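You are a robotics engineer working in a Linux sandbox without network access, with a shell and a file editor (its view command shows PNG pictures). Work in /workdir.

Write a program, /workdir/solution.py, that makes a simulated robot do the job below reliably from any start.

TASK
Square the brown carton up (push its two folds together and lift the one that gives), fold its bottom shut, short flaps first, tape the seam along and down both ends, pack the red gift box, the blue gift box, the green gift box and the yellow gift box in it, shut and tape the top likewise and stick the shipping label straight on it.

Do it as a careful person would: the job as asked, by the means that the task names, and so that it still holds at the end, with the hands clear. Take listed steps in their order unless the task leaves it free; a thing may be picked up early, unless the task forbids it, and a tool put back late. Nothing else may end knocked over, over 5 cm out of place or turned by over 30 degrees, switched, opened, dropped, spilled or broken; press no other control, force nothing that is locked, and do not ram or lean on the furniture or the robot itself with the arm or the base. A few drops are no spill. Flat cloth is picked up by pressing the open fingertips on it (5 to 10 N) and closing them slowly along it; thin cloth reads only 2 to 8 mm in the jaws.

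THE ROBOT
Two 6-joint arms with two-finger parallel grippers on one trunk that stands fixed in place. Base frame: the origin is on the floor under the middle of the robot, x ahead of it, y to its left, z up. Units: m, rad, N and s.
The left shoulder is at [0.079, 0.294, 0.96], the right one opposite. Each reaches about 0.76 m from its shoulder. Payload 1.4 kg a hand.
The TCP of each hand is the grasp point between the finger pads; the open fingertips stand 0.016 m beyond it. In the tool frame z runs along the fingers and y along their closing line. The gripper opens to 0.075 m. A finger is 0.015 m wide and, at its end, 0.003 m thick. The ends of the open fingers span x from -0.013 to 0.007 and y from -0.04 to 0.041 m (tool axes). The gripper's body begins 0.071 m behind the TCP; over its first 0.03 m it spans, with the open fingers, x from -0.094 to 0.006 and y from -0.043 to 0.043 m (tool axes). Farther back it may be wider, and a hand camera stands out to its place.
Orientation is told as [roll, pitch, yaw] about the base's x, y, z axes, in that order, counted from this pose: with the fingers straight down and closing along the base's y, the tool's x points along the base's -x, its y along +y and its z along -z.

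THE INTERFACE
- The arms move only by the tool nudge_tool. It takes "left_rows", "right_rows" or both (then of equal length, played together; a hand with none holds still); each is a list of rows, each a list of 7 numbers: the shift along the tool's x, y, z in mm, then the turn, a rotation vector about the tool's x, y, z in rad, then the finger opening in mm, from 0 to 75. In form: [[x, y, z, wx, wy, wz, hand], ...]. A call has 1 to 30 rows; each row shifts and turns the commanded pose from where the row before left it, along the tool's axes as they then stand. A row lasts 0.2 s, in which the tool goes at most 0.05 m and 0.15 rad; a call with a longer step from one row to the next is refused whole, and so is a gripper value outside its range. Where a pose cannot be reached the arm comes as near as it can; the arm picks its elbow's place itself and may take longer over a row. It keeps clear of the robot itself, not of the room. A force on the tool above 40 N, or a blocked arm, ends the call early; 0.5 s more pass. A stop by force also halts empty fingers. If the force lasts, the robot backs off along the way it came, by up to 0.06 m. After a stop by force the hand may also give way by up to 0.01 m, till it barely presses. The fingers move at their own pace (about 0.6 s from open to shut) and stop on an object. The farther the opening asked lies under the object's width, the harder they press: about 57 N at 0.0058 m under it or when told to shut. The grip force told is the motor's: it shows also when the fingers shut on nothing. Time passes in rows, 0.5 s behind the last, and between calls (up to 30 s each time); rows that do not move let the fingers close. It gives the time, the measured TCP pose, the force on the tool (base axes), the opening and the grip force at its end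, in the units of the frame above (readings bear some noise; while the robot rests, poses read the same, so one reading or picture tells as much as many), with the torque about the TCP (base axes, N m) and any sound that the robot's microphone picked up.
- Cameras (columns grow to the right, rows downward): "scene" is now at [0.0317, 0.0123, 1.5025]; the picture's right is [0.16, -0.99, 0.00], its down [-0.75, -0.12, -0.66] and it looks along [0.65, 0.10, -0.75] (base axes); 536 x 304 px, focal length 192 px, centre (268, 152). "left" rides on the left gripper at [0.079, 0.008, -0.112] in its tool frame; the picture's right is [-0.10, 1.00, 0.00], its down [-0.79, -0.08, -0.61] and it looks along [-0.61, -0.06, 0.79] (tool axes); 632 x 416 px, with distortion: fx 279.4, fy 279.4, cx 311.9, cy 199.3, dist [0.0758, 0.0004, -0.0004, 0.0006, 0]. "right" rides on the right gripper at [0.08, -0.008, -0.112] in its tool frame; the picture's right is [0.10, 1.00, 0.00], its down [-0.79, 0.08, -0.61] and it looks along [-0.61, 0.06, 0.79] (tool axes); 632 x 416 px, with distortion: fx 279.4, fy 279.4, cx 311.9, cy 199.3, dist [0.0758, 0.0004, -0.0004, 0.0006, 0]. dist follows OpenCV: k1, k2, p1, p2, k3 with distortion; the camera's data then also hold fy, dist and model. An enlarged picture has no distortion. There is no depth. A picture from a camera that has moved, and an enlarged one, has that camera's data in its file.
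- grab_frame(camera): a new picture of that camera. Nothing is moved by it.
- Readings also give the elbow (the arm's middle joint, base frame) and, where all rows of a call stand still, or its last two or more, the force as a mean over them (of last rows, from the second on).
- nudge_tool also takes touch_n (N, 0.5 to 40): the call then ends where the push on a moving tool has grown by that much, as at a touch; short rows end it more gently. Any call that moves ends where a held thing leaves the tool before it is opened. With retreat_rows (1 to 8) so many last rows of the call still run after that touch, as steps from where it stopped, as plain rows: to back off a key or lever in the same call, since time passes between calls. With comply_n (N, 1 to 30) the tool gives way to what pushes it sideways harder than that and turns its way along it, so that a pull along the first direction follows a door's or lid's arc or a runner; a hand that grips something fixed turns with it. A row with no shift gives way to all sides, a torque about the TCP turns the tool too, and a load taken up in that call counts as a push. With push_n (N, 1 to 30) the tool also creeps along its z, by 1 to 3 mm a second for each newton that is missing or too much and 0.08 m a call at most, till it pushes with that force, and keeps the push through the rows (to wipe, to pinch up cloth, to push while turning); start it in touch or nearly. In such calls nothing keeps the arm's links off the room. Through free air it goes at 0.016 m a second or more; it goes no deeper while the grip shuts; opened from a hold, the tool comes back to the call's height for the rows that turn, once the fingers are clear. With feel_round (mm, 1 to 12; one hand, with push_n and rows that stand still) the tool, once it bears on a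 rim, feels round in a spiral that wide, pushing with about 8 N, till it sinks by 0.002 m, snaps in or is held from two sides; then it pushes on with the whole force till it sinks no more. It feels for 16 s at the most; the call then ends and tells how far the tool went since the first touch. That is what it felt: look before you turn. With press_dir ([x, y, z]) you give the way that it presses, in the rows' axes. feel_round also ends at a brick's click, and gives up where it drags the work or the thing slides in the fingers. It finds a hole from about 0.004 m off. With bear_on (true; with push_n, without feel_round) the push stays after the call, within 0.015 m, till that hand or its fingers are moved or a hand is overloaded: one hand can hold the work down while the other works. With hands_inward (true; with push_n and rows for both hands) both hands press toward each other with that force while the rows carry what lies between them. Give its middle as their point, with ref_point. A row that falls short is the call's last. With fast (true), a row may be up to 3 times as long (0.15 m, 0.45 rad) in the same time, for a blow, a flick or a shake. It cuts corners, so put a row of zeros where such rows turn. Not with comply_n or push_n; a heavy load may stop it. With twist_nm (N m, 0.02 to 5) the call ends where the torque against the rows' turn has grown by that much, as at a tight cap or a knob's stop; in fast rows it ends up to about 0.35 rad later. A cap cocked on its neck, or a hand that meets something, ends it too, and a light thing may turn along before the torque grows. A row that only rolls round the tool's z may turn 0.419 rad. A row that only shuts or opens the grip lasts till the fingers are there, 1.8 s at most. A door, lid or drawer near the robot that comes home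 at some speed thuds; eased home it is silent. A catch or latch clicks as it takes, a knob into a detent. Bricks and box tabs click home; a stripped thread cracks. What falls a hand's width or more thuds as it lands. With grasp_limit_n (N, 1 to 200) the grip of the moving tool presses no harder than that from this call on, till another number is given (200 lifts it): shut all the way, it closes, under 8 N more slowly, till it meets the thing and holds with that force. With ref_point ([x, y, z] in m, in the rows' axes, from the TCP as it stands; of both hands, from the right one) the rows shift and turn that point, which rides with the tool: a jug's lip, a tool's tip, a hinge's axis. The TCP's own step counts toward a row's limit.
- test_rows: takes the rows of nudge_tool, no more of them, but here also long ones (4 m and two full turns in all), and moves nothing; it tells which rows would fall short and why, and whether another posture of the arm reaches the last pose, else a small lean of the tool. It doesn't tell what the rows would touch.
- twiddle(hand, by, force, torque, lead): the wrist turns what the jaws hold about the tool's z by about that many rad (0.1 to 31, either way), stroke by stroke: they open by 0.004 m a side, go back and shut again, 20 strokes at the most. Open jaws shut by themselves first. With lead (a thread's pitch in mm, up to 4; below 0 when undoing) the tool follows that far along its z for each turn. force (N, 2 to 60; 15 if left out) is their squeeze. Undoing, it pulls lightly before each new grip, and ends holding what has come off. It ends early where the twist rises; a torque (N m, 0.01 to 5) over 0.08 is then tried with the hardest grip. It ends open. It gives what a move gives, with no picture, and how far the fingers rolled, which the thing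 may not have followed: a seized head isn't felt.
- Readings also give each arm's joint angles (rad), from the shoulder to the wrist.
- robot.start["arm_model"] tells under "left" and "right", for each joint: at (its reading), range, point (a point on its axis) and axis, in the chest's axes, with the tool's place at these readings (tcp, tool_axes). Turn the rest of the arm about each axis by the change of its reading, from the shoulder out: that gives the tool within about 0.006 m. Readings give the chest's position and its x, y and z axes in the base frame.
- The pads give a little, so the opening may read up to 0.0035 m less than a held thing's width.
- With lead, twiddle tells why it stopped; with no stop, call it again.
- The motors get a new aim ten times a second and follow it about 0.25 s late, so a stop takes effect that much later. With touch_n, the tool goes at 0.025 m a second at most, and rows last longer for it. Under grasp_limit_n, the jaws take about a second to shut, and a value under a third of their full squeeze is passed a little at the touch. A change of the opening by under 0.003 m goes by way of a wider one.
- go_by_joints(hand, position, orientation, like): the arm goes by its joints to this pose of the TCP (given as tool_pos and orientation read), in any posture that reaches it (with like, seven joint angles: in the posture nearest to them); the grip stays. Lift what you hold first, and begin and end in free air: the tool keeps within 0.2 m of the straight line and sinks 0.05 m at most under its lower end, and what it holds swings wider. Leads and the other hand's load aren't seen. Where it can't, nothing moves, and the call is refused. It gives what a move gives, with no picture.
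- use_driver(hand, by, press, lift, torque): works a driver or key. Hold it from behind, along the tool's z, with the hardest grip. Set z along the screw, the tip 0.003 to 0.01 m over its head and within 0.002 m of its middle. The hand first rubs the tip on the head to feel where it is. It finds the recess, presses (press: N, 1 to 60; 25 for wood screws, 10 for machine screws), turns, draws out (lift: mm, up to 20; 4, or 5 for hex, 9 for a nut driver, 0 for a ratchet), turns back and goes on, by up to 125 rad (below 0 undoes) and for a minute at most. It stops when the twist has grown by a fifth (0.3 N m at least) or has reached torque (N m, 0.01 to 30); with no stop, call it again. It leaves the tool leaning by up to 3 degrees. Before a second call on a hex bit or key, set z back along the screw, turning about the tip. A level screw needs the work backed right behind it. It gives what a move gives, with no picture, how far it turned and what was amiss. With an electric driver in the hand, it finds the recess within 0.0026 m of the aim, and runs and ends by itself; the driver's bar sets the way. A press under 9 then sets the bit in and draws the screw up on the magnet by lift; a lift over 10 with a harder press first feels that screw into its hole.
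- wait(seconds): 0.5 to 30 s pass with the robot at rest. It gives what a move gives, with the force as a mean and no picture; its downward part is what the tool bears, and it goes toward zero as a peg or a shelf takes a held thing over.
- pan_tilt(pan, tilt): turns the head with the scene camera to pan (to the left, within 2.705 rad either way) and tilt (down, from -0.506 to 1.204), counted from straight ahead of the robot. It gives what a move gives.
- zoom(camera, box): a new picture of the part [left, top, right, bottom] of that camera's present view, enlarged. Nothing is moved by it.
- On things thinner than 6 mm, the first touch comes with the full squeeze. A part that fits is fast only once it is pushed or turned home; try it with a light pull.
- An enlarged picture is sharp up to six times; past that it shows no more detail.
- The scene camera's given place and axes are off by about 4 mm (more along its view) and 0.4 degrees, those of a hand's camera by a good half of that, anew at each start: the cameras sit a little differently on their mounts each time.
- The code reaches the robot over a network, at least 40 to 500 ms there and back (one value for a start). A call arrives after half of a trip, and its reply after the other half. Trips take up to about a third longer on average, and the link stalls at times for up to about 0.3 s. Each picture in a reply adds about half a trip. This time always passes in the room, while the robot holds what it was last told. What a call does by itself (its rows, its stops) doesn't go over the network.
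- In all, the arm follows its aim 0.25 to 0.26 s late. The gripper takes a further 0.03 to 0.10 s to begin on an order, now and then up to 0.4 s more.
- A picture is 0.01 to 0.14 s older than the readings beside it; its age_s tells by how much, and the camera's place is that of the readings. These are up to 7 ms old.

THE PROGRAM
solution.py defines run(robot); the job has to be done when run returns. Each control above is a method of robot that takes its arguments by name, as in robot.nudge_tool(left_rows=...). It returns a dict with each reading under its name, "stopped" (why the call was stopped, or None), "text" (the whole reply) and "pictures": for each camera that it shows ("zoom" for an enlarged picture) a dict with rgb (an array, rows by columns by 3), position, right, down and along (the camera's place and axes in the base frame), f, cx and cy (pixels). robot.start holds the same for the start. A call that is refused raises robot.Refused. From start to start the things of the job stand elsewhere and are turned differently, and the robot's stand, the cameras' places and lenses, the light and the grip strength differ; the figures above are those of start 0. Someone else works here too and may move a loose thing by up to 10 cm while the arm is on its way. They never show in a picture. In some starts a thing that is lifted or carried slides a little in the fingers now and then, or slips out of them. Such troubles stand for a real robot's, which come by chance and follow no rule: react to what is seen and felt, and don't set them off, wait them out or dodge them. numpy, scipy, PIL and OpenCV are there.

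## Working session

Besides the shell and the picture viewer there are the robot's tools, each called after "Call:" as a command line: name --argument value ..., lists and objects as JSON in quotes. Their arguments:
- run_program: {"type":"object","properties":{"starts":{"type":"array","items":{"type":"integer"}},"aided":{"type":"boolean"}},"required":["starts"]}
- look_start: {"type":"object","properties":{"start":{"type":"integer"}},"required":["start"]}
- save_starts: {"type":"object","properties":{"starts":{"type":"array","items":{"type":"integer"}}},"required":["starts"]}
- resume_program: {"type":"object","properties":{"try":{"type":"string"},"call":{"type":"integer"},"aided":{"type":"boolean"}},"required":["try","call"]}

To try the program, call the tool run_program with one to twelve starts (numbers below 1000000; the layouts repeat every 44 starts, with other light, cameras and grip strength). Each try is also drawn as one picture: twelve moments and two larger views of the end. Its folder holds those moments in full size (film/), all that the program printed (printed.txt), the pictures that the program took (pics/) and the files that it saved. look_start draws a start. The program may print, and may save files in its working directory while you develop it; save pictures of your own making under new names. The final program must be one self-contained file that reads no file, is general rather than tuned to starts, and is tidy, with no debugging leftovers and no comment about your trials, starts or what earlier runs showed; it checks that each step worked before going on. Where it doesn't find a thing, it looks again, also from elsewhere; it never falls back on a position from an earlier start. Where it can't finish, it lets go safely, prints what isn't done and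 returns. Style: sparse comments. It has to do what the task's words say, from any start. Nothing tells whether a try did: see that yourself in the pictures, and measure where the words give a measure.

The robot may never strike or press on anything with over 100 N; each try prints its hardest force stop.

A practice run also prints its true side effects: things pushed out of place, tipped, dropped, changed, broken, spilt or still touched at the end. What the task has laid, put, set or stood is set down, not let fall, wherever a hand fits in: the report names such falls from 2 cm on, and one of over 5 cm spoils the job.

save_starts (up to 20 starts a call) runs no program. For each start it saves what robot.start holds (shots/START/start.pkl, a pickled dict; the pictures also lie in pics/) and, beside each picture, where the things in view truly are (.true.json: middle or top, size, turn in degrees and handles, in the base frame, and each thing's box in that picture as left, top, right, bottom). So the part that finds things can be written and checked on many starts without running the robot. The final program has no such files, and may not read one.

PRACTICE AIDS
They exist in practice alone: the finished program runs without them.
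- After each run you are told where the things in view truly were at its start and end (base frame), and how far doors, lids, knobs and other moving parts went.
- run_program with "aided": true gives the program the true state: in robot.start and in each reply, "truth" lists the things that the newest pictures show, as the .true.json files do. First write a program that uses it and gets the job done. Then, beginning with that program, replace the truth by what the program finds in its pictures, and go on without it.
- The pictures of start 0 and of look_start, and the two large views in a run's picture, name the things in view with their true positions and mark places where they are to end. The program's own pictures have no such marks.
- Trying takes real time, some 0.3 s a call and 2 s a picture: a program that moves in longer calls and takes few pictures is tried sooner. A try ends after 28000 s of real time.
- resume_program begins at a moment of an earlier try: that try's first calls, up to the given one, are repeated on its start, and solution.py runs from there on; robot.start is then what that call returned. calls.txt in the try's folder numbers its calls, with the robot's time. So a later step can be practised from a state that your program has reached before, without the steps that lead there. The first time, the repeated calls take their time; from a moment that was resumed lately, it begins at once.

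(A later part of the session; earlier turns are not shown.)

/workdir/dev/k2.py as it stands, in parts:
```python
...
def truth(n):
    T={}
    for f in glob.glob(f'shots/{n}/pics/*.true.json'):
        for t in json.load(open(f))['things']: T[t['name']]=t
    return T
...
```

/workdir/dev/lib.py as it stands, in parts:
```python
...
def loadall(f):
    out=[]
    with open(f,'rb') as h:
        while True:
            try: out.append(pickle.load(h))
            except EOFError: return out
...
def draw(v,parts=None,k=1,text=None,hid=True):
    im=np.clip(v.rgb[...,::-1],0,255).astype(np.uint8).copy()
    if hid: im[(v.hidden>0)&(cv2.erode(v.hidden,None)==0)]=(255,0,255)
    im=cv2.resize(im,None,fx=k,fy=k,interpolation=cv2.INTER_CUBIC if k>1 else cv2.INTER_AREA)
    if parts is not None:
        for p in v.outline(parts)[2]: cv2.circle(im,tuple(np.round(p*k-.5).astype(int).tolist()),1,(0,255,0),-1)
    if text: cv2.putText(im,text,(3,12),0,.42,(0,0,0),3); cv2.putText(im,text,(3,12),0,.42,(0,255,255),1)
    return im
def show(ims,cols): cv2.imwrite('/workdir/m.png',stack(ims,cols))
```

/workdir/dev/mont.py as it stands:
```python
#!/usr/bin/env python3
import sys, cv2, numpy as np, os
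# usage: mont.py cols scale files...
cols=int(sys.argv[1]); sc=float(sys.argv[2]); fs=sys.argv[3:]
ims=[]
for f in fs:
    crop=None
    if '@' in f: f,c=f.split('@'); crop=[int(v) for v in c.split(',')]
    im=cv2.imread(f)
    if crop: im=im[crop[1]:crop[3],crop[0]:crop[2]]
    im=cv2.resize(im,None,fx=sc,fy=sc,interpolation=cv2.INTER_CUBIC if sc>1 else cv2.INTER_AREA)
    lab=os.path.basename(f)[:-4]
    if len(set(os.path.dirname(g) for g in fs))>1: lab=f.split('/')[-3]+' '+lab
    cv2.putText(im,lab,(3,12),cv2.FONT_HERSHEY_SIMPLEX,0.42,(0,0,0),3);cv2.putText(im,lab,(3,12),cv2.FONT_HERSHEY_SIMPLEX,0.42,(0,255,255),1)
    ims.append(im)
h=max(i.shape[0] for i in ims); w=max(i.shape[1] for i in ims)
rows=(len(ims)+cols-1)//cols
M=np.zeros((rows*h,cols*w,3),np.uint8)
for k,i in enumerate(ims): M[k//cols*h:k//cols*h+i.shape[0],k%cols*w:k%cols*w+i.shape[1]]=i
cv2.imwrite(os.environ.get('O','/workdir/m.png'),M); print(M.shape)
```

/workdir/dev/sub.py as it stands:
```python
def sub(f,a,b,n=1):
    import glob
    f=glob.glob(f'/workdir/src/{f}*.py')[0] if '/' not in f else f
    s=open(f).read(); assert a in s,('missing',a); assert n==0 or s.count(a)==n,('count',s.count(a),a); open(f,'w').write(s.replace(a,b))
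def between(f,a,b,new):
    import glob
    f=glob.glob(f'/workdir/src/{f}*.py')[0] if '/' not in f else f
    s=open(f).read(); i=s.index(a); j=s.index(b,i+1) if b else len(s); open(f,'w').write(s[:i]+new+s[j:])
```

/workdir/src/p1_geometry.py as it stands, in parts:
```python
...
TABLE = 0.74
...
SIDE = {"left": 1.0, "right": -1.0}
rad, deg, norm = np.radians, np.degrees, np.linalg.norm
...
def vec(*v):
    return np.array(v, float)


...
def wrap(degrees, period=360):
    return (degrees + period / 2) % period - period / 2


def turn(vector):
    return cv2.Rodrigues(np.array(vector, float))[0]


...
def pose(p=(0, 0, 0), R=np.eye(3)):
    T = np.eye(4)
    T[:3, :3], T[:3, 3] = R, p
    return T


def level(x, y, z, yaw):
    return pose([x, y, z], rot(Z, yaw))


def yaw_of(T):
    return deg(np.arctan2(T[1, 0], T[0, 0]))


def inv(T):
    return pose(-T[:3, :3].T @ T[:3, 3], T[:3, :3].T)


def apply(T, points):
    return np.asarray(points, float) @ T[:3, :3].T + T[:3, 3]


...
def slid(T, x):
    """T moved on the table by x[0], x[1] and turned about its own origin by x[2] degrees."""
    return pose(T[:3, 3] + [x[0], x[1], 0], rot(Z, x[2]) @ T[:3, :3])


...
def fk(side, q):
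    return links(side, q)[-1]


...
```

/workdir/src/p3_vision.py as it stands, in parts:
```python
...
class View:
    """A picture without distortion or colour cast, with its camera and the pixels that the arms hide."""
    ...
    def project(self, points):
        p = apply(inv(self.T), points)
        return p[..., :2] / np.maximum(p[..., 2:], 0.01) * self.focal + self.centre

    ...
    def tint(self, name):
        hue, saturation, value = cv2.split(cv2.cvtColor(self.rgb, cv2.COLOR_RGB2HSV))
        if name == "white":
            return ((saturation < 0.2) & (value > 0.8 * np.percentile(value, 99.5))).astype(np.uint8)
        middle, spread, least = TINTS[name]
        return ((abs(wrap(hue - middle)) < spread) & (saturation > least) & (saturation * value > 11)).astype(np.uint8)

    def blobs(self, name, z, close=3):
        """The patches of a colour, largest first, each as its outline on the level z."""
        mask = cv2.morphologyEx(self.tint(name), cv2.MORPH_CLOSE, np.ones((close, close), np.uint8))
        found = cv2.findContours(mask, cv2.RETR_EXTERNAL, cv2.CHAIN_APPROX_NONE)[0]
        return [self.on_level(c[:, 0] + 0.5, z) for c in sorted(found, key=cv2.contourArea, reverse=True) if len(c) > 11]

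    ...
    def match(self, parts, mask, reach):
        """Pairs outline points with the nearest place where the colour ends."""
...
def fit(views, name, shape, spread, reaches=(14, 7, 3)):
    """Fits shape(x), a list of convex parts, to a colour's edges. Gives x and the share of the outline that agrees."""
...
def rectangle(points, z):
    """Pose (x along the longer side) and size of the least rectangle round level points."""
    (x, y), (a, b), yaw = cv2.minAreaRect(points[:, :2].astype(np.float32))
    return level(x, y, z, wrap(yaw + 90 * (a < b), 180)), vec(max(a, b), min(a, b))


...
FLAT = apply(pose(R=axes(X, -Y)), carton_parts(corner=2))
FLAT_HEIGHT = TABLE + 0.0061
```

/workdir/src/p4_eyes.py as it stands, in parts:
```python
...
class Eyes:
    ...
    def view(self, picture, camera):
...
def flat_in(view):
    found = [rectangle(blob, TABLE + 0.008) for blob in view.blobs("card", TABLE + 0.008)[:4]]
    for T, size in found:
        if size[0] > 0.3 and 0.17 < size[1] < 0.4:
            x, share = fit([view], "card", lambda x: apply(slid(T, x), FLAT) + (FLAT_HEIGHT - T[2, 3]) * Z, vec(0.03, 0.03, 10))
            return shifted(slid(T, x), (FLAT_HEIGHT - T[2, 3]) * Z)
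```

Call:
run_program --starts '[0,2,4,7,11,13,16,17]' --aided true

```text
start 0: the program ran to its end; ended at 99 s after 44 calls; force stops 0; side effects: none; picture: runs/033_start0/film.png
truly, at the start (base frame, m): brown carton middle [0.473, 0.026, 0.742], turned -83.0 degrees; red gift box middle [0.431, 0.24, 0.756], turned -108.0 degrees; brown carton inside top [0.433, 0.021, 0.818], turned -83.0 degrees; blue gift box middle [0.441, 0.378, 0.756], turned 86.0 degrees; green gift box middle [0.575, 0.186, 0.756], turned 89.0 degrees; yellow gift box middle [0.538, 0.314, 0.756], turned -4.0 degrees; shipping label middle [0.743, -0.279, 0.815], turned -99.0 degrees; brown carton front bottom flap middle [0.389, 0.016, 0.742], turned to 0.0 degrees (shut 90.0, open 0.0); brown carton back bottom flap middle [0.407, -0.133, 0.751], turned to 0.0 degrees (shut 90.0, open 0.0); brown carton left bottom flap middle [0.389, 0.051, 0.748], turned to 0.0 degrees (shut 90.0, open 0.0); brown carton left wall middle [0.469, 0.061, 0.748], turned to 2.0 degrees (shut 90.0, open 0.0); brown carton back wall middle [0.49, -0.123, 0.751], turned to 178.0 degrees (shut 90.0, open 0.0); brown carton left top flap middle [0.548, 0.07, 0.748], turned to 0.0 degrees (shut 90.0, open 0.0); brown carton front top flap middle [0.556, 0.036, 0.742], turned to 0.0 degrees (shut 90.0, open 0.0); brown carton back top flap middle [0.573, -0.113, 0.751], turned to 0.0 degrees (shut 90.0, open 0.0)
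truly, at the end (base frame, m): brown carton middle [0.473, 0.026, 0.742], turned -83.0 degrees; red gift box middle [0.431, 0.24, 0.756], turned -108.0 degrees; brown carton inside top [0.433, 0.021, 0.818], turned -83.0 degrees; blue gift box middle [0.441, 0.378, 0.756], turned 86.0 degrees; green gift box middle [0.575, 0.186, 0.756], turned 89.0 degrees; yellow gift box middle [0.538, 0.314, 0.756], turned -4.0 degrees; shipping label middle [0.743, -0.279, 0.815], turned -99.0 degrees; brown carton right bottom flap middle [0.415, -0.167, 0.744], turned to -0.0 degrees (shut 90.0, open 0.0); brown carton back bottom flap middle [0.407, -0.133, 0.751], turned to 0.0 degrees (shut 90.0, open 0.0); brown carton right wall middle [0.494, -0.158, 0.744], turned to 2.0 degrees (shut 90.0, open 0.0); red tape gun middle [0.556, -0.456, 0.769], turned 2.0 degrees; brown carton back wall middle [0.49, -0.123, 0.751], turned to 178.0 degrees (shut 90.0, open 0.0); brown carton left bottom flap middle [0.389, 0.051, 0.748], turned to 0.0 degrees (shut 90.0, open 0.0); brown carton left wall middle [0.469, 0.061, 0.748], turned to 2.0 degrees (shut 90.0, open 0.0)
truly, parts that move: brown carton front bottom flap turns from 90 (shut) to 0 (open) degrees: 0 at the start, 0 to 0 on the way, 0 at the end; brown carton back bottom flap turns from 90 (shut) to 0 (open) degrees: 0 at the start, 0 to 0 on the way, 0 at the end; brown carton left bottom flap turns from 90 (shut) to 0 (open) degrees: 0 at the start, 0 to 0 on the way, 0 at the end; brown carton left wall turns from 90 (shut) to 0 (open) degrees: 2 at the start, 2 to 2 on the way, 2 at the end; brown carton back wall turns from 90 (shut) to 0 (open) degrees: 178 at the start, 178 to 178 on the way, 178 at the end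; brown carton left top flap turns from 90 (shut) to 0 (open) degrees: 0 at the start, 0 to 0 on the way, 0 at the end; brown carton front top flap turns from 90 (shut) to 0 (open) degrees: 0 at the start, 0 to 0 on the way, 0 at the end; brown carton back top flap turns from 90 (shut) to 0 (open) degrees: 0 at the start, 0 to 0 on the way, 0 at the end

start 2: the program ran to its end; ended at 99 s after 44 calls; force stops 0; side effects: none; picture: runs/033_start2/film.png
truly, at the start (base frame, m): brown carton middle [0.36, 0.085, 0.742], turned -90.0 degrees; red gift box middle [0.539, 0.101, 0.756], turned 111.0 degrees; brown carton inside top [0.32, 0.085, 0.818], turned -90.0 degrees; blue gift box middle [0.543, 0.271, 0.756], turned -169.0 degrees; green gift box middle [0.304, 0.26, 0.756], turned -80.0 degrees; yellow gift box middle [0.408, 0.466, 0.756], turned -123.0 degrees; shipping label middle [0.58, -0.27, 0.815], turned -90.0 degrees; red tape gun middle [0.384, -0.381, 0.769], turned 10.0 degrees; brown carton left bottom flap middle [0.28, 0.12, 0.748], turned to 0.0 degrees (shut 90.0, open 0.0); brown carton left wall middle [0.36, 0.12, 0.748], turned to 2.0 degrees (shut 90.0, open 0.0); brown carton front bottom flap middle [0.276, 0.085, 0.742], turned to 0.0 degrees (shut 90.0, open 0.0); brown carton left top flap middle [0.44, 0.12, 0.748], turned to 0.0 degrees (shut 90.0, open 0.0); brown carton front top flap middle [0.444, 0.085, 0.742], turned to 0.0 degrees (shut 90.0, open 0.0); brown carton right bottom flap middle [0.28, -0.1, 0.744], turned to -0.0 degrees (shut 90.0, open 0.0); brown carton right wall middle [0.36, -0.1, 0.744], turned to 2.0 degrees (shut 90.0, open 0.0); label feeder middle [0.606, -0.27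, 0.777], turned -90.0 degrees
truly, at the end (base frame, m): brown carton middle [0.36, 0.085, 0.742], turned -90.0 degrees; red gift box middle [0.539, 0.101, 0.756], turned 111.0 degrees; brown carton inside top [0.32, 0.085, 0.818], turned -90.0 degrees; blue gift box middle [0.543, 0.271, 0.756], turned -169.0 degrees; green gift box middle [0.304, 0.26, 0.756], turned -80.0 degrees; yellow gift box middle [0.408, 0.466, 0.756], turned -123.0 degrees; shipping label middle [0.58, -0.27, 0.815], turned -90.0 degrees; red tape gun middle [0.384, -0.381, 0.769], turned 10.0 degrees; brown carton left bottom flap middle [0.28, 0.12, 0.748], turned to 0.0 degrees (shut 90.0, open 0.0); brown carton left wall middle [0.36, 0.12, 0.748], turned to 2.0 degrees (shut 90.0, open 0.0); brown carton right bottom flap middle [0.28, -0.1, 0.744], turned to -0.0 degrees (shut 90.0, open 0.0); brown carton front bottom flap middle [0.276, 0.085, 0.742], turned to 0.0 degrees (shut 90.0, open 0.0); brown carton right wall middle [0.36, -0.1, 0.744], turned to 2.0 degrees (shut 90.0, open 0.0); brown carton back bottom flap middle [0.276, -0.065, 0.751], turned to 0.0 degrees (shut 90.0, open 0.0); brown carton left top flap middle [0.44, 0.12, 0.748], turned to 0.0 degrees (shut 90.0, open 0.0); brown carton back wall middle [0.36, -0.065, 0.751], turned to 178.0 degrees (shut 90.0, open 0.0)
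truly, parts that move: brown carton left bottom flap turns from 90 (shut) to 0 (open) degrees: 0 at the start, 0 to 0 on the way, 0 at the end; brown carton left wall turns from 90 (shut) to 0 (open) degrees: 2 at the start, 2 to 2 on the way, 2 at the end; brown carton front bottom flap turns from 90 (shut) to 0 (open) degrees: 0 at the start, 0 to 0 on the way, 0 at the end; brown carton left top flap turns from 90 (shut) to 0 (open) degrees: 0 at the start, 0 to 0 on the way, 0 at the end; brown carton front top flap turns from 90 (shut) to 0 (open) degrees: 0 at the start, 0 to 0 on the way, 0 at the end; brown carton right bottom flap turns from 90 (shut) to 0 (open) degrees: -0 at the start, -0 to -0 on the way, -0 at the end; brown carton right wall turns from 90 (shut) to 0 (open) degrees: 2 at the start, 2 to 2 on the way, 2 at the end; brown carton back bottom flap turns from 90 (shut) to 0 (open) degrees: 0 at the start, 0 to 0 on the way, 0 at the end

start 4: the program ran to its end; ended at 84 s after 44 calls; force stops 0; side effects: none; picture: runs/033_start4/film.png
truly, at the start (base frame, m): brown carton middle [0.445, -0.197, 0.742], turned -109.0 degrees; red gift box middle [0.437, 0.113, 0.756], turned -172.0 degrees; brown carton inside top [0.408, -0.184, 0.818], turned -109.0 degrees; blue gift box middle [0.406, 0.006, 0.756], turned 114.0 degrees; green gift box middle [0.423, 0.337, 0.756], turned 25.0 degrees; yellow gift box middle [0.595, 0.099, 0.756], turned -36.0 degrees; shipping label middle [0.696, -0.387, 0.815], turned -76.0 degrees; brown carton left bottom flap middle [0.381, -0.137, 0.748], turned to 0.0 degrees (shut 90.0, open 0.0); brown carton front bottom flap middle [0.366, -0.169, 0.742], turned to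 0.0 degrees (shut 90.0, open 0.0); brown carton left wall middle [0.457, -0.164, 0.748], turned to 2.0 degrees (shut 90.0, open 0.0); brown carton back bottom flap middle [0.316, -0.31, 0.751], turned to 0.0 degrees (shut 90.0, open 0.0); brown carton back wall middle [0.395, -0.338, 0.751], turned to 178.0 degrees (shut 90.0, open 0.0); brown carton left top flap middle [0.532, -0.191, 0.748], turned to 0.0 degrees (shut 90.0, open 0.0); brown carton front top flap middle [0.524, -0.225, 0.742], turned to 0.0 degrees (shut 90.0, open 0.0); brown carton back top flap middle [0.474, -0.366, 0.751], turned to 0.0 degrees (shut 90.0, open 0.0); red tape gun middle [0.44, -0.559, 0.769], turned -8.0 degrees
truly, at the end (base frame, m): brown carton middle [0.445, -0.197, 0.742], turned -109.0 degrees; red gift box middle [0.437, 0.113, 0.756], turned -172.0 degrees; brown carton inside top [0.408, -0.184, 0.818], turned -109.0 degrees; blue gift box middle [0.406, 0.006, 0.756], turned 114.0 degrees; green gift box middle [0.423, 0.337, 0.756], turned 25.0 degrees; yellow gift box middle [0.595, 0.099, 0.756], turned -36.0 degrees; shipping label middle [0.696, -0.387, 0.815], turned -76.0 degrees; brown carton back bottom flap middle [0.316, -0.31, 0.751], turned to 0.0 degrees (shut 90.0, open 0.0); brown carton back wall middle [0.395, -0.338, 0.751], turned to 178.0 degrees (shut 90.0, open 0.0); brown carton back top flap middle [0.474, -0.366, 0.751], turned to 0.0 degrees (shut 90.0, open 0.0); brown carton front bottom flap middle [0.366, -0.169, 0.742], turned to 0.0 degrees (shut 90.0, open 0.0); brown carton left bottom flap middle [0.381, -0.137, 0.748], turned to 0.0 degrees (shut 90.0, open 0.0); red tape gun middle [0.44, -0.559, 0.769], turned -8.0 degrees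; brown carton left wall middle [0.457, -0.164, 0.748], turned to 2.0 degrees (shut 90.0, open 0.0); brown carton front top flap middle [0.524, -0.225, 0.742], turned to 0.0 degrees (shut 90.0, open 0.0); brown carton left top flap middle [0.532, -0.191, 0.748], turned to 0.0 degrees (shut 90.0, open 0.0)
truly, parts that move: brown carton left bottom flap turns from 90 (shut) to 0 (open) degrees: 0 at the start, 0 to 0 on the way, 0 at the end; brown carton front bottom flap turns from 90 (shut) to 0 (open) degrees: 0 at the start, 0 to 0 on the way, 0 at the end; brown carton left wall turns from 90 (shut) to 0 (open) degrees: 2 at the start, 2 to 2 on the way, 2 at the end; brown carton back bottom flap turns from 90 (shut) to 0 (open) degrees: 0 at the start, 0 to 0 on the way, 0 at the end; brown carton back wall turns from 90 (shut) to 0 (open) degrees: 178 at the start, 178 to 178 on the way, 178 at the end; brown carton left top flap turns from 90 (shut) to 0 (open) degrees: 0 at the start, 0 to 0 on the way, 0 at the end; brown carton front top flap turns from 90 (shut) to 0 (open) degrees: 0 at the start, 0 to 0 on the way, 0 at the end; brown carton back top flap turns from 90 (shut) to 0 (open) degrees: 0 at the start, 0 to 0 on the way, 0 at the end

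start 7: the program ran to its end; ended at 80 s after 44 calls; force stops 0; side effects: none; picture: runs/033_start7/film.png
truly, at the start (base frame, m): brown carton middle [0.519, 0.055, 0.742], turned -85.0 degrees; red gift box middle [0.336, 0.184, 0.756], turned -10.0 degrees; brown carton inside top [0.48, 0.052, 0.818], turned -85.0 degrees; blue gift box middle [0.485, 0.228, 0.756], turned 105.0 degrees; green gift box middle [0.333, 0.368, 0.756], turned 75.0 degrees; yellow gift box middle [0.601, 0.262, 0.756], turned 77.0 degrees; shipping label middle [0.703, -0.235, 0.815], turned -119.0 degrees; brown carton back bottom flap middle [0.449, -0.102, 0.751], turned to 0.0 degrees (shut 90.0, open 0.0); brown carton front bottom flap middle [0.436, 0.048, 0.742], turned to 0.0 degrees (shut 90.0, open 0.0); brown carton left bottom flap middle [0.437, 0.083, 0.748], turned to 0.0 degrees (shut 90.0, open 0.0); brown carton back wall middle [0.533, -0.094, 0.751], turned to 178.0 degrees (shut 90.0, open 0.0); brown carton left wall middle [0.516, 0.09, 0.748], turned to 2.0 degrees (shut 90.0, open 0.0); brown carton back top flap middle [0.616, -0.087, 0.751], turned to 0.0 degrees (shut 90.0, open 0.0); red tape gun middle [0.417, -0.368, 0.769], turned 11.0 degrees; brown carton front top flap middle [0.603, 0.063, 0.742], turned to 0.0 degrees (shut 90.0, open 0.0); brown carton left top flap middle [0.596, 0.097, 0.748], turned to 0.0 degrees (shut 90.0, open 0.0)
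truly, at the end (base frame, m): brown carton middle [0.519, 0.055, 0.742], turned -85.0 degrees; red gift box middle [0.336, 0.184, 0.756], turned -10.0 degrees; brown carton inside top [0.48, 0.052, 0.818], turned -85.0 degrees; blue gift box middle [0.485, 0.228, 0.756], turned 105.0 degrees; green gift box middle [0.333, 0.368, 0.756], turned 75.0 degrees; yellow gift box middle [0.601, 0.262, 0.756], turned 77.0 degrees; shipping label middle [0.703, -0.235, 0.815], turned -119.0 degrees; red tape gun middle [0.417, -0.368, 0.769], turned 11.0 degrees; brown carton right bottom flap middle [0.456, -0.136, 0.744], turned to -0.0 degrees (shut 90.0, open 0.0); brown carton back bottom flap middle [0.449, -0.102, 0.751], turned to 0.0 degrees (shut 90.0, open 0.0); brown carton left bottom flap middle [0.437, 0.083, 0.748], turned to 0.0 degrees (shut 90.0, open 0.0); brown carton front bottom flap middle [0.436, 0.048, 0.742], turned to 0.0 degrees (shut 90.0, open 0.0)
truly, parts that move: brown carton back bottom flap turns from 90 (shut) to 0 (open) degrees: 0 at the start, 0 to 0 on the way, 0 at the end; brown carton front bottom flap turns from 90 (shut) to 0 (open) degrees: 0 at the start, 0 to 0 on the way, 0 at the end; brown carton left bottom flap turns from 90 (shut) to 0 (open) degrees: 0 at the start, 0 to 0 on the way, 0 at the end; brown carton back wall turns from 90 (shut) to 0 (open) degrees: 178 at the start, 178 to 178 on the way, 178 at the end; brown carton left wall turns from 90 (shut) to 0 (open) degrees: 2 at the start, 2 to 2 on the way, 2 at the end; brown carton back top flap turns from 90 (shut) to 0 (open) degrees: 0 at the start, 0 to 0 on the way, 0 at the end; brown carton front top flap turns from 90 (shut) to 0 (open) degrees: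 0 at the start, 0 to 0 on the way, 0 at the end; brown carton left top flap turns from 90 (shut) to 0 (open) degrees: 0 at the start, 0 to 0 on the way, 0 at the end

start 11: the program ran to its end; ended at 90 s after 44 calls; force stops 0; side effects: none; picture: runs/033_start11/film.png
truly, at the start (base frame, m): brown carton middle [0.419, 0.139, 0.742], turned -79.0 degrees; red gift box middle [0.342, 0.477, 0.756], turned 157.0 degrees; brown carton inside top [0.381, 0.132, 0.818], turned -79.0 degrees; blue gift box middle [0.198, 0.501, 0.756], turned 155.0 degrees; green gift box middle [0.359, 0.362, 0.756], turned 118.0 degrees; yellow gift box middle [0.518, 0.314, 0.756], turned 89.0 degrees; shipping label middle [0.555, -0.182, 0.815], turned -108.0 degrees; brown carton back bottom flap middle [0.365, -0.024, 0.751], turned to 0.0 degrees (shut 90.0, open 0.0); brown carton front bottom flap middle [0.337, 0.124, 0.742], turned to 0.0 degrees (shut 90.0, open 0.0); brown carton left bottom flap middle [0.334, 0.159, 0.748], turned to 0.0 degrees (shut 90.0, open 0.0); brown carton back wall middle [0.447, -0.008, 0.751], turned to 178.0 degrees (shut 90.0, open 0.0); brown carton left wall middle [0.413, 0.174, 0.748], turned to 2.0 degrees (shut 90.0, open 0.0); brown carton back top flap middle [0.53, 0.008, 0.751], turned to 0.0 degrees (shut 90.0, open 0.0); brown carton front top flap middle [0.502, 0.155, 0.742], turned to 0.0 degrees (shut 90.0, open 0.0); brown carton left top flap middle [0.491, 0.189, 0.748], turned to 0.0 degrees (shut 90.0, open 0.0); label feeder middle [0.58, -0.19, 0.777], turned -108.0 degrees
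truly, at the end (base frame, m): brown carton middle [0.419, 0.139, 0.742], turned -79.0 degrees; red gift box middle [0.342, 0.477, 0.756], turned 157.0 degrees; brown carton inside top [0.381, 0.132, 0.818], turned -79.0 degrees; blue gift box middle [0.198, 0.501, 0.756], turned 155.0 degrees; green gift box middle [0.359, 0.362, 0.756], turned 118.0 degrees; yellow gift box middle [0.518, 0.314, 0.756], turned 89.0 degrees; shipping label middle [0.555, -0.182, 0.815], turned -108.0 degrees; red tape gun middle [0.342, -0.362, 0.769], turned 2.0 degrees; brown carton left bottom flap middle [0.334, 0.159, 0.748], turned to 0.0 degrees (shut 90.0, open 0.0); brown carton left wall middle [0.413, 0.174, 0.748], turned to 2.0 degrees (shut 90.0, open 0.0); brown carton front bottom flap middle [0.337, 0.124, 0.742], turned to 0.0 degrees (shut 90.0, open 0.0); brown carton left top flap middle [0.491, 0.189, 0.748], turned to 0.0 degrees (shut 90.0, open 0.0); brown carton right bottom flap middle [0.375, -0.057, 0.744], turned to -0.0 degrees (shut 90.0, open 0.0); brown carton front top flap middle [0.502, 0.155, 0.742], turned to 0.0 degrees (shut 90.0, open 0.0); brown carton back bottom flap middle [0.365, -0.024, 0.751], turned to 0.0 degrees (shut 90.0, open 0.0); label feeder middle [0.58, -0.19, 0.777], turned -108.0 degrees
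truly, parts that move: brown carton back bottom flap turns from 90 (shut) to 0 (open) degrees: 0 at the start, 0 to 0 on the way, 0 at the end; brown carton front bottom flap turns from 90 (shut) to 0 (open) degrees: 0 at the start, 0 to 0 on the way, 0 at the end; brown carton left bottom flap turns from 90 (shut) to 0 (open) degrees: 0 at the start, 0 to 0 on the way, 0 at the end; brown carton back wall turns from 90 (shut) to 0 (open) degrees: 178 at the start, 178 to 178 on the way, 178 at the end; brown carton left wall turns from 90 (shut) to 0 (open) degrees: 2 at the start, 2 to 2 on the way, 2 at the end; brown carton back top flap turns from 90 (shut) to 0 (open) degrees: 0 at the start, 0 to 0 on the way, 0 at the end; brown carton front top flap turns from 90 (shut) to 0 (open) degrees: 0 at the start, 0 to 0 on the way, 0 at the end; brown carton left top flap turns from 90 (shut) to 0 (open) degrees: 0 at the start, 0 to 0 on the way, 0 at the end

start 13: the program ran to its end; ended at 87 s after 44 calls; force stops 0; side effects: none; picture: runs/033_start13/film.png
truly, at the start (base frame, m): brown carton middle [0.322, -0.05, 0.742], turned -84.0 degrees; red gift box middle [0.496, -0.046, 0.756], turned 135.0 degrees; brown carton inside top [0.282, -0.054, 0.818], turned -84.0 degrees; blue gift box middle [0.364, 0.355, 0.756], turned -178.0 degrees; green gift box middle [0.253, 0.146, 0.756], turned -178.0 degrees; yellow gift box middle [0.399, 0.221, 0.756], turned -74.0 degrees; shipping label middle [0.633, -0.345, 0.815], turned -125.0 degrees; brown carton left wall middle [0.318, -0.015, 0.748], turned to 2.0 degrees (shut 90.0, open 0.0); brown carton back wall middle [0.337, -0.199, 0.751], turned to 178.0 degrees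 (shut 90.0, open 0.0); brown carton front bottom flap middle [0.238, -0.058, 0.742], turned to 0.0 degrees (shut 90.0, open 0.0); brown carton left bottom flap middle [0.239, -0.023, 0.748], turned to 0.0 degrees (shut 90.0, open 0.0); brown carton back bottom flap middle [0.253, -0.207, 0.751], turned to 0.0 degrees (shut 90.0, open 0.0); brown carton front top flap middle [0.405, -0.042, 0.742], turned to 0.0 degrees (shut 90.0, open 0.0); brown carton left top flap middle [0.398, -0.007, 0.748], turned to 0.0 degrees (shut 90.0, open 0.0); brown carton back top flap middle [0.42, -0.191, 0.751], turned to 0.0 degrees (shut 90.0, open 0.0); leaflet middle [0.681, -0.019, 0.873], turned -85.0 degrees
truly, at the end (base frame, m): brown carton middle [0.322, -0.05, 0.742], turned -84.0 degrees; red gift box middle [0.496, -0.046, 0.756], turned 135.0 degrees; brown carton inside top [0.282, -0.054, 0.818], turned -84.0 degrees; blue gift box middle [0.364, 0.355, 0.756], turned -178.0 degrees; green gift box middle [0.253, 0.146, 0.756], turned -178.0 degrees; yellow gift box middle [0.399, 0.221, 0.756], turned -74.0 degrees; shipping label middle [0.633, -0.345, 0.815], turned -125.0 degrees; red tape gun middle [0.357, -0.455, 0.769], turned 28.0 degrees; brown carton right bottom flap middle [0.26, -0.242, 0.744], turned to -0.0 degrees (shut 90.0, open 0.0); brown carton back bottom flap middle [0.253, -0.207, 0.751], turned to 0.0 degrees (shut 90.0, open 0.0); brown carton right wall middle [0.34, -0.234, 0.744], turned to 2.0 degrees (shut 90.0, open 0.0); brown carton back wall middle [0.337, -0.199, 0.751], turned to 178.0 degrees (shut 90.0, open 0.0); brown carton back top flap middle [0.42, -0.191, 0.751], turned to 0.0 degrees (shut 90.0, open 0.0); brown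 carton front bottom flap middle [0.238, -0.058, 0.742], turned to 0.0 degrees (shut 90.0, open 0.0); brown carton left bottom flap middle [0.239, -0.023, 0.748], turned to 0.0 degrees (shut 90.0, open 0.0); brown carton left wall middle [0.318, -0.015, 0.748], turned to 2.0 degrees (shut 90.0, open 0.0)
truly, parts that move: brown carton left wall turns from 90 (shut) to 0 (open) degrees: 2 at the start, 2 to 2 on the way, 2 at the end; brown carton back wall turns from 90 (shut) to 0 (open) degrees: 178 at the start, 178 to 178 on the way, 178 at the end; brown carton front bottom flap turns from 90 (shut) to 0 (open) degrees: 0 at the start, 0 to 0 on the way, 0 at the end; brown carton left bottom flap turns from 90 (shut) to 0 (open) degrees: 0 at the start, 0 to 0 on the way, 0 at the end; brown carton back bottom flap turns from 90 (shut) to 0 (open) degrees: 0 at the start, 0 to 0 on the way, 0 at the end; brown carton front top flap turns from 90 (shut) to 0 (open) degrees: 0 at the start, 0 to 0 on the way, 0 at the end; brown carton left top flap turns from 90 (shut) to 0 (open) degrees: 0 at the start, 0 to 0 on the way, 0 at the end; brown carton back top flap turns from 90 (shut) to 0 (open) degrees: 0 at the start, 0 to 0 on the way, 0 at the end

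start 16: the program ran to its end; ended at 86 s after 44 calls; force stops 0; side effects: none; picture: runs/033_start16/film.png
truly, at the start (base frame, m): brown carton middle [0.374, 0.057, 0.742], turned -14.0 degrees; red gift box middle [0.616, 0.304, 0.756], turned -86.0 degrees; brown carton inside top [0.364, 0.019, 0.818], turned -14.0 degrees; blue gift box middle [0.339, 0.305, 0.756], turned 81.0 degrees; green gift box middle [0.501, 0.222, 0.756], turned -14.0 degrees; yellow gift box middle [0.52, 0.392, 0.756], turned 78.0 degrees; shipping label middle [0.717, -0.185, 0.815], turned -100.0 degrees; brown carton left bottom flap middle [0.32, -0.011, 0.748], turned to 0.0 degrees (shut 90.0, open 0.0); brown carton front bottom flap middle [0.353, -0.024, 0.742], turned to 0.0 degrees (shut 90.0, open 0.0); brown carton left wall middle [0.34, 0.066, 0.748], turned to 2.0 degrees (shut 90.0, open 0.0); brown carton left top flap middle [0.36, 0.144, 0.748], turned to 0.0 degrees (shut 90.0, open 0.0); brown carton front top flap middle [0.395, 0.139, 0.742], turned to 0.0 degrees (shut 90.0, open 0.0); brown carton back bottom flap middle [0.499, -0.061, 0.751], turned to 0.0 degrees (shut 90.0, open 0.0); brown carton back wall middle [0.519, 0.02, 0.751], turned to 178.0 degrees (shut 90.0, open 0.0); brown carton back top flap middle [0.54, 0.101, 0.751], turned to 0.0 degrees (shut 90.0, open 0.0); red tape gun middle [0.493, -0.259, 0.769], turned 25.0 degrees
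truly, at the end (base frame, m): brown carton middle [0.374, 0.057, 0.742], turned -14.0 degrees; red gift box middle [0.616, 0.304, 0.756], turned -86.0 degrees; brown carton inside top [0.364, 0.019, 0.818], turned -14.0 degrees; blue gift box middle [0.339, 0.305, 0.756], turned 81.0 degrees; green gift box middle [0.501, 0.222, 0.756], turned -14.0 degrees; yellow gift box middle [0.52, 0.392, 0.756], turned 78.0 degrees; shipping label middle [0.717, -0.185, 0.815], turned -100.0 degrees; brown carton left top flap middle [0.36, 0.144, 0.748], turned to 0.0 degrees (shut 90.0, open 0.0); red tape gun middle [0.493, -0.259, 0.769], turned 25.0 degrees; brown carton front top flap middle [0.395, 0.139, 0.742], turned to 0.0 degrees (shut 90.0, open 0.0); brown carton left wall middle [0.34, 0.066, 0.748], turned to 2.0 degrees (shut 90.0, open 0.0); brown carton front bottom flap middle [0.353, -0.024, 0.742], turned to 0.0 degrees (shut 90.0, open 0.0); brown carton left bottom flap middle [0.32, -0.011, 0.748], turned to 0.0 degrees (shut 90.0, open 0.0)
truly, parts that move: brown carton left bottom flap turns from 90 (shut) to 0 (open) degrees: 0 at the start, 0 to 0 on the way, 0 at the end; brown carton front bottom flap turns from 90 (shut) to 0 (open) degrees: 0 at the start, 0 to 0 on the way, 0 at the end; brown carton left wall turns from 90 (shut) to 0 (open) degrees: 2 at the start, 2 to 2 on the way, 2 at the end; brown carton left top flap turns from 90 (shut) to 0 (open) degrees: 0 at the start, 0 to 0 on the way, 0 at the end; brown carton front top flap turns from 90 (shut) to 0 (open) degrees: 0 at the start, 0 to 0 on the way, 0 at the end; brown carton back bottom flap turns from 90 (shut) to 0 (open) degrees: 0 at the start, 0 to 0 on the way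, 0 at the end; brown carton back wall turns from 90 (shut) to 0 (open) degrees: 178 at the start, 178 to 178 on the way, 178 at the end; brown carton back top flap turns from 90 (shut) to 0 (open) degrees: 0 at the start, 0 to 0 on the way, 0 at the end

start 17: the program ran to its end; ended at 75 s after 44 calls; force stops 0; side effects: none; picture: runs/033_start17/film.png
truly, at the start (base frame, m): brown carton middle [0.419, -0.135, 0.742], turned -70.0 degrees; red gift box middle [0.566, 0.156, 0.756], turned -67.0 degrees; brown carton inside top [0.382, -0.148, 0.818], turned -70.0 degrees; blue gift box middle [0.446, 0.224, 0.756], turned 6.0 degrees; green gift box middle [0.331, 0.236, 0.756], turned -166.0 degrees; yellow gift box middle [0.432, 0.063, 0.756], turned -154.0 degrees; shipping label middle [0.645, -0.384, 0.815], turned -97.0 degrees; brown carton left bottom flap middle [0.332, -0.13, 0.748], turned to 0.0 degrees (shut 90.0, open 0.0); brown carton front bottom flap middle [0.341, -0.164, 0.742], turned to 0.0 degrees (shut 90.0, open 0.0); brown carton left wall middle [0.407, -0.102, 0.748], turned to 2.0 degrees (shut 90.0, open 0.0); brown carton back bottom flap middle [0.393, -0.304, 0.751], turned to 0.0 degrees (shut 90.0, open 0.0); brown carton back wall middle [0.472, -0.275, 0.751], turned to 178.0 degrees (shut 90.0, open 0.0); brown carton left top flap middle [0.482, -0.074, 0.748], turned to 0.0 degrees (shut 90.0, open 0.0); brown carton front top flap middle [0.498, -0.105, 0.742], turned to 0.0 degrees (shut 90.0, open 0.0); brown carton back top flap middle [0.55, -0.246, 0.751], turned to 0.0 degrees (shut 90.0, open 0.0)
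truly, at the end (base frame, m): brown carton middle [0.419, -0.135, 0.742], turned -70.0 degrees; red gift box middle [0.566, 0.156, 0.756], turned -67.0 degrees; brown carton inside top [0.382, -0.148, 0.818], turned -70.0 degrees; blue gift box middle [0.446, 0.224, 0.756], turned 6.0 degrees; green gift box middle [0.331, 0.236, 0.756], turned -166.0 degrees; yellow gift box middle [0.432, 0.063, 0.756], turned -154.0 degrees; shipping label middle [0.645, -0.384, 0.815], turned -97.0 degrees; brown carton back bottom flap middle [0.393, -0.304, 0.751], turned to 0.0 degrees (shut 90.0, open 0.0); brown carton front bottom flap middle [0.341, -0.164, 0.742], turned to 0.0 degrees (shut 90.0, open 0.0); brown carton back wall middle [0.472, -0.275, 0.751], turned to 178.0 degrees (shut 90.0, open 0.0); red tape gun middle [0.436, -0.529, 0.769], turned 2.0 degrees; brown carton left bottom flap middle [0.332, -0.13, 0.748], turned to 0.0 degrees (shut 90.0, open 0.0); brown carton left wall middle [0.407, -0.102, 0.748], turned to 2.0 degrees (shut 90.0, open 0.0); brown carton back top flap middle [0.55, -0.246, 0.751], turned to 0.0 degrees (shut 90.0, open 0.0); brown carton front top flap middle [0.498, -0.105, 0.742], turned to 0.0 degrees (shut 90.0, open 0.0); brown carton left top flap middle [0.482, -0.074, 0.748], turned to 0.0 degrees (shut 90.0, open 0.0)
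truly, parts that move: brown carton left bottom flap turns from 90 (shut) to 0 (open) degrees: 0 at the start, 0 to 0 on the way, 0 at the end; brown carton front bottom flap turns from 90 (shut) to 0 (open) degrees: 0 at the start, 0 to 0 on the way, 0 at the end; brown carton left wall turns from 90 (shut) to 0 (open) degrees: 2 at the start, 2 to 2 on the way, 2 at the end; brown carton back bottom flap turns from 90 (shut) to 0 (open) degrees: 0 at the start, 0 to 0 on the way, 0 at the end; brown carton back wall turns from 90 (shut) to 0 (open) degrees: 178 at the start, 178 to 178 on the way, 178 at the end; brown carton left top flap turns from 90 (shut) to 0 (open) degrees: 0 at the start, 0 to 0 on the way, 0 at the end; brown carton front top flap turns from 90 (shut) to 0 (open) degrees: 0 at the start, 0 to 0 on the way, 0 at the end; brown carton back top flap turns from 90 (shut) to 0 (open) degrees: 0 at the start, 0 to 0 on the way, 0 at the end
```

```bash
cd /workdir; grep -h ">" runs/033*/notes.txt | sort | uniq -c | head; dev/mont.py 4 0.85 runs/033_start{0,2,4,7,11,13,16,17}/pics/00[1-9]_scene.png; cat > dev/c1.py <<'E'
exec(open('/workdir/dev/lib.py').read())
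def views(run):
    out=[]
    for r in loadall(f'/workdir/runs/{run}/views.pkl'):
        v=View(r['picture'],r['white']); v.hidden=np.unpackbits(r['hidden']).reshape(v.hidden.shape); v.rec=r; v.camera=r['camera']; v.truth={t['name']:t for t in r['truth']}
        if v.camera in SIDE:
            a=r['arms'][v.camera]; v.q=a['q']; v.mount=inv(a['told'])@v.T
        v.T=r['T']; out.append(v)
    return out
def true_flat(t): return level(*t['centre'][:2],FLAT_HEIGHT,t['yaw']+90)@pose([0,-.075,0])
def pose6(x): return pose(x[:3],turn(x[3:6]))
if __name__=='__main__':
  for n in (0,2,4,7,11,13,16,17):
    V=views(f'033_start{n}'); T=true_flat(V[0].truth['brown carton']); F=flat_in(V[3])
    x,g=fit([V[3]],'card',lambda x:apply(slid(F,x),FLAT*[1+x[3]/.242,1+x[4]/.37,1]),vec(.01,.01,3,.01,.01),(5,3,3))
    print(n,((F-T)[:2,3]*1000).round(1),round(wrap(yaw_of(F)-yaw_of(T),180),1),(x[3:]*1000).round(1),round(g,2))
E
python3 dev/c1.py
```

```text
(516, 1824, 3)
0 [-0.5  8.7] -87.9 [ 0.6 -0. ] 0.01
2 [-4.5 -0.1] 90.0 [ 0. -0.] 0.0
4 [11.  -1.7] 89.9 [0. 0.] 0.0
7 [ 1.5 -3.3] -89.5 [0. 0.] 0.0
11 [ 0.2 -5.8] 89.9 [0. 0.] 0.01
13 [-4.4  4.9] 89.7 [0. 0.] 0.0
16 [ 2.3 -3.4] 89.2 [0. 0.] 0.0
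17 [ 8.4 -5.1] 89.8 [0. 0.] 0.0
```

View /workdir/m.png

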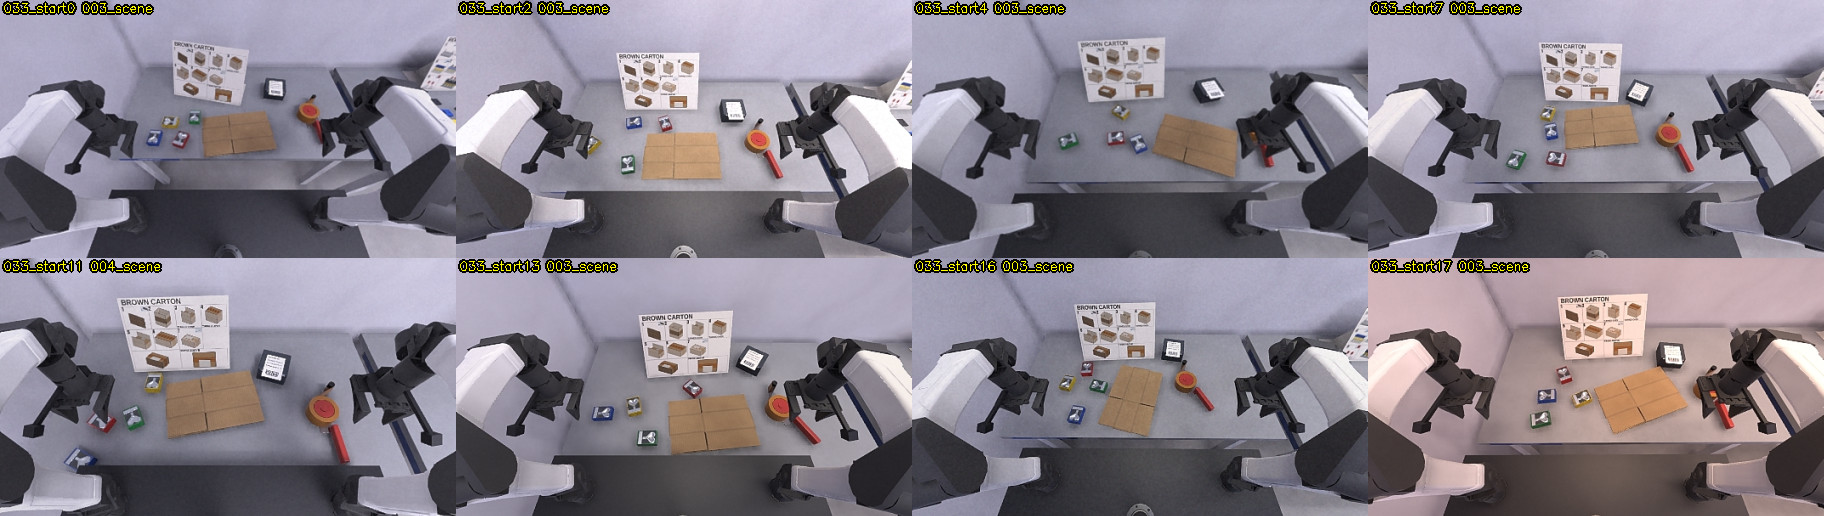

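```bash
cd /workdir && python3 - <<'E'
exec(open('dev/sub.py').read())
between('p4','def flat_in',None,'''def flat_in(view):
    for blob in view.blobs("card", TABLE + 0.008)[:4]:
        T, size = rectangle(blob, FLAT_HEIGHT)
        if size[0] > 0.3 and 0.17 < size[1] < 0.4:
            T = level(*T[:3, 3], wrap(yaw_of(T) + 90, 180))
            x, share = fit([view], "card", lambda x: apply(slid(T, x), FLAT), vec(0.03, 0.03, 10))
            return slid(T, x)

''')
E
python3 dev/c1.py; cat > dev/c2.py <<'E'
__name__='x'; exec(open('/workdir/dev/c1.py').read())
import time
def solve(W,parts,place,spread,reaches=(36,18,8,4,3),x0=None):
    masks=[v.tint('card') for v in W]; x=np.zeros(len(spread)) if x0 is None else x0; C=np.concatenate(parts)
    def mis(x):
        place(x); return [np.sum((v.project(p)-to)*n,1) for v,(p,n,to) in zip(W,pairs)]
    def cost(x):
        o=np.concatenate(mis(x))/scale; return np.r_[np.sign(o)*np.sqrt(np.log1p(o*o))*.5,x/spread]
    for reach in reaches:
        place(x); scale=reach/3
        pairs=[(w@C,n,to) for w,n,to,_ in (v.match(parts,m,reach) for v,m in zip(W,masks))]
        r=least_squares(cost,x,x_scale=spread,max_nfev=12); x=r.x
    return x,mis(x),np.linalg.inv(r.jac.T@r.jac)
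if len(sys.argv)>1:
 for n in (0,2,4,7,11,13,16,17):
  V=views(f'033_start{n}'); T=true_flat(V[0].truth['brown carton'])
  for s in SIDE:
    W=[v for v in V if v.camera==s]
    def place(x):
        for v in W: v.T=T@inv(slid(T,x[12:15]))@fk(s,v.q+x[:6])@v.mount@pose6(x[6:12])
    x,m,cov=solve(W,apply(T,FLAT),place,np.r_[[.04]*6,[.002]*3,[.004]*3,.0004,.0004,.3])
    print(n,s[0],deg(x[:6]).round(1),(x[6:9]*1000).round(1),deg(x[9:12]).round(1),[round(float(np.mean(np.minimum(abs(a),3))),1) for a in m])
E
time python3 dev/c2.py 1
```

```text
0 [ 1.5 -1.6] 2.0 [3.  4.8] 0.78
2 [-3.7 -0.4] 1.3 [1.6 0.6] 0.74
4 [11.6 -0.2] 2.5 [3.7 6.3] 0.76
7 [ 0.8 -3. ] 2.7 [4.3 5.4] 0.72
11 [-0.5 -4.3] 1.8 [3.5 5.5] 0.83
13 [-4.5  4.8] 0.8 [-0.4  1. ] 0.95
16 [ 1.6 -4.5] -0.5 [0.4 3.1] 0.78
17 [ 6.4 -1.2] 3.0 [ 3.4 10.3] 0.84
0 l [ 0.3  0.6 -1.4  0.7  0.1 -3.4] [-1.7 -0.6  1.2] [-0.2  0.2  0.3] [0.8, 1.2, 0.9, 1.1, 1.0, 1.7, 1.7, 1.2, 1.3]
0 r [-2.2 -0.5  1.2  1.  -2.8  1.1] [-2.  -6.6  5.6] [-0.2  0.   0.1] [1.2, 1.7, 1.4, 1.5, 1.1, 1.2, 2.2, 1.4, 1.8]
2 l [ 0.9  0.2 -0.5  1.1  2.2 -1.1] [2.6 3.7 2.3] [0.5 0.1 0. ] [1.3, 1.2, 1.0, 1.1, 1.7, 1.1, 1.9, 1.5, 1.4]
2 r [ 0.4 -1.3  3.7 -6.1 -1.1 -0.7] [ 3.2 -0.4 -0.2] [-0.3 -0.  -0.2] [1.2, 1.3, 1.9, 1.6, 1.3, 1.5, 2.0, 2.0, 1.2]
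4 l [ 1.5  0.7 -2.3  0.   2.8 -1.4] [-1.7 -0.5 -0.6] [-0.2  0.3  0.3] [1.3, 1.4, 1.3, 0.9, 1.1, 0.9, 1.2, 1.5, 1.2]
4 r [-1.1 -2.4  2.6 -0.9 -2.1 -2.2] [-1.  -6.   8.8] [-0.4 -0.2 -0.2] [1.9, 1.0, 1.1, 1.3, 1.5, 1.3, 1.0, 1.3, 2.0]
7 l [ 0.1  0.4 -1.   1.5  0.2 -0.4] [-0.7  7.4 -0.1] [0.2 0.4 0.3] [0.7, 1.2, 0.8, 1.3, 0.9, 1.1, 1.1, 1.1, 1.7]
7 r [-1.  -1.3  2.6 -2.3 -1.1  0.8] [-2.2 -4.4 -2.6] [-0.1  0.1  0.2] [1.9, 1.3, 1.4, 1.1, 1.1, 0.9, 1.4, 1.1, 1.3]
11 l [-1.3  0.7  0.6  2.   1.4 -2.3] [-1.9  6.1  2.3] [0.5 0.1 0.2] [2.0, 1.0, 1.3, 1.4, 1.3, 1.5, 1.3, 1.9, 1.6]
11 r [-1.4 -1.3  3.  -2.1 -2.8  1.9] [-2.1 -3.5  4.2] [-0.1 -0.1  0. ] [1.1, 1.2, 1.3, 1.4, 1.7, 1.2, 1.9, 1.0, 1.7]
13 l [-1.   1.1 -0.3  1.3 -0.5  0.2] [2.7 5.8 5.4] [ 0.3 -0.1 -0.1] [1.7, 1.5, 1.7, 1.0, 0.8, 1.4, 1.1, 1.3, 1.3]
13 r [ 2.1 -0.9  0.9 -2.2  3.3  4.1] [-1.  -1.8 -2.3] [-0.1 -0.2 -0. ] [1.7, 1.2, 1.6, 1.2, 2.1, 1.0, 1.2, 1.5, 1.2]
16 l [ 1.8  0.5 -0.6 -1.3  1.9 -1.1] [ 0.   4.4 -1.6] [ 0.1 -0.1 -0. ] [1.3, 1.6, 1.0, 1.7, 1.2, 0.8, 1.7, 1.3, 0.8]
16 r [-1.7  0.1  0.2  0.8 -2.9  1.9] [-3.4 -1.7 -0.9] [0.  0.3 0.4] [1.5, 1.6, 1.3, 1.0, 0.8, 1.2, 1.0, 1.4, 1.3]
17 l [ 0.3  1.5 -0.7  2.   1.4 -5.6] [1.4 5.  8.9] [0.4 0.3 0.3] [0.9, 1.1, 1.2, 1.5, 1.7, 1.6, 1.8, 1.2, 1.3]
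17 r [-0.3  0.4 -0.   1.1  1.1  2.7] [ 1.4 -1.7  3. ] [-0.1  0.1  0.1] [1.4, 1.0, 1.1, 1.1, 1.1, 0.8, 0.8, 1.1, 1.8]
real	0m21.051s
user	0m39.008s
sys	0m0.144s
```

```bash
cd /workdir && python3 - <<'E'
import sys; sys.argv=sys.argv[:1]
exec(open('dev/c2.py').read())
ims=[]
for n in (7,17):
    V=views(f'033_start{n}'); T=true_flat(V[0].truth['brown carton']); v=V[3]
    im=draw(v,apply(T,FLAT),1.7)
    w,nn,to,_=v.match(apply(flat_in(v),FLAT),v.tint('card'),7)
    for p in to: cv2.circle(im,tuple(np.round(p*1.7-.5).astype(int).tolist()),1,(0,0,255),-1)
    ims.append(im); print({k:x for k,x in v.rec['picture'].items() if k!='rgb'})
    print({k:x for k,x in V[0].rec['picture'].items() if k!='rgb'})
print({k:x for k,x in V[5].rec['picture'].items() if k!='rgb'})
show(ims,2)
E
```

```text
{'position': array([ 0.0244, -0.0002,  1.4917]), 'right': array([-0.0016, -1.    ,  0.    ]), 'down': array([-0.8412,  0.0013, -0.5407]), 'along': array([ 0.5407, -0.0009, -0.8412]), 'f': 690.2, 'cx': 241.0, 'cy': 184.3, 'age_s': 0.029}
{'position': array([ 0.0244, -0.0002,  1.4917]), 'right': array([-0.0016, -1.    ,  0.    ]), 'down': array([-0.8412,  0.0013, -0.5407]), 'along': array([ 0.5407, -0.0008, -0.8412]), 'f': 199.6, 'cx': 268.0, 'cy': 152.0, 'age_s': 0.046}
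{'position': array([ 0.0243, -0.0001,  1.4918]), 'right': array([-0.0004, -1.    ,  0.    ]), 'down': array([-0.8411,  0.0004, -0.5408]), 'along': array([ 0.5408, -0.0002, -0.8411]), 'f': 607.4, 'cx': 84.4, 'cy': 146.2, 'age_s': 0.035}
{'position': array([ 0.0243, -0.0001,  1.4918]), 'right': array([-0.0004, -1.    ,  0.    ]), 'down': array([-0.8411,  0.0004, -0.5408]), 'along': array([ 0.5408, -0.0002, -0.8411]), 'f': 214.5, 'cx': 268.0, 'cy': 152.0, 'age_s': 0.042}
{'position': array([ 0.2845, -0.1147,  0.9931]), 'right': array([-0.3877,  0.6151, -0.6866]), 'down': array([0.4759, 0.7714, 0.4225]), 'along': array([ 0.7895, -0.163 , -0.5918]), 'f': 279.4, 'cx': 311.9, 'cy': 199.3, 'fy': 279.4, 'dist': array([ 0.0758,  0.0004, -0.0004,  0.0006,  0.    ]), 'model': 'radial', 'age_s': 0.041}
```

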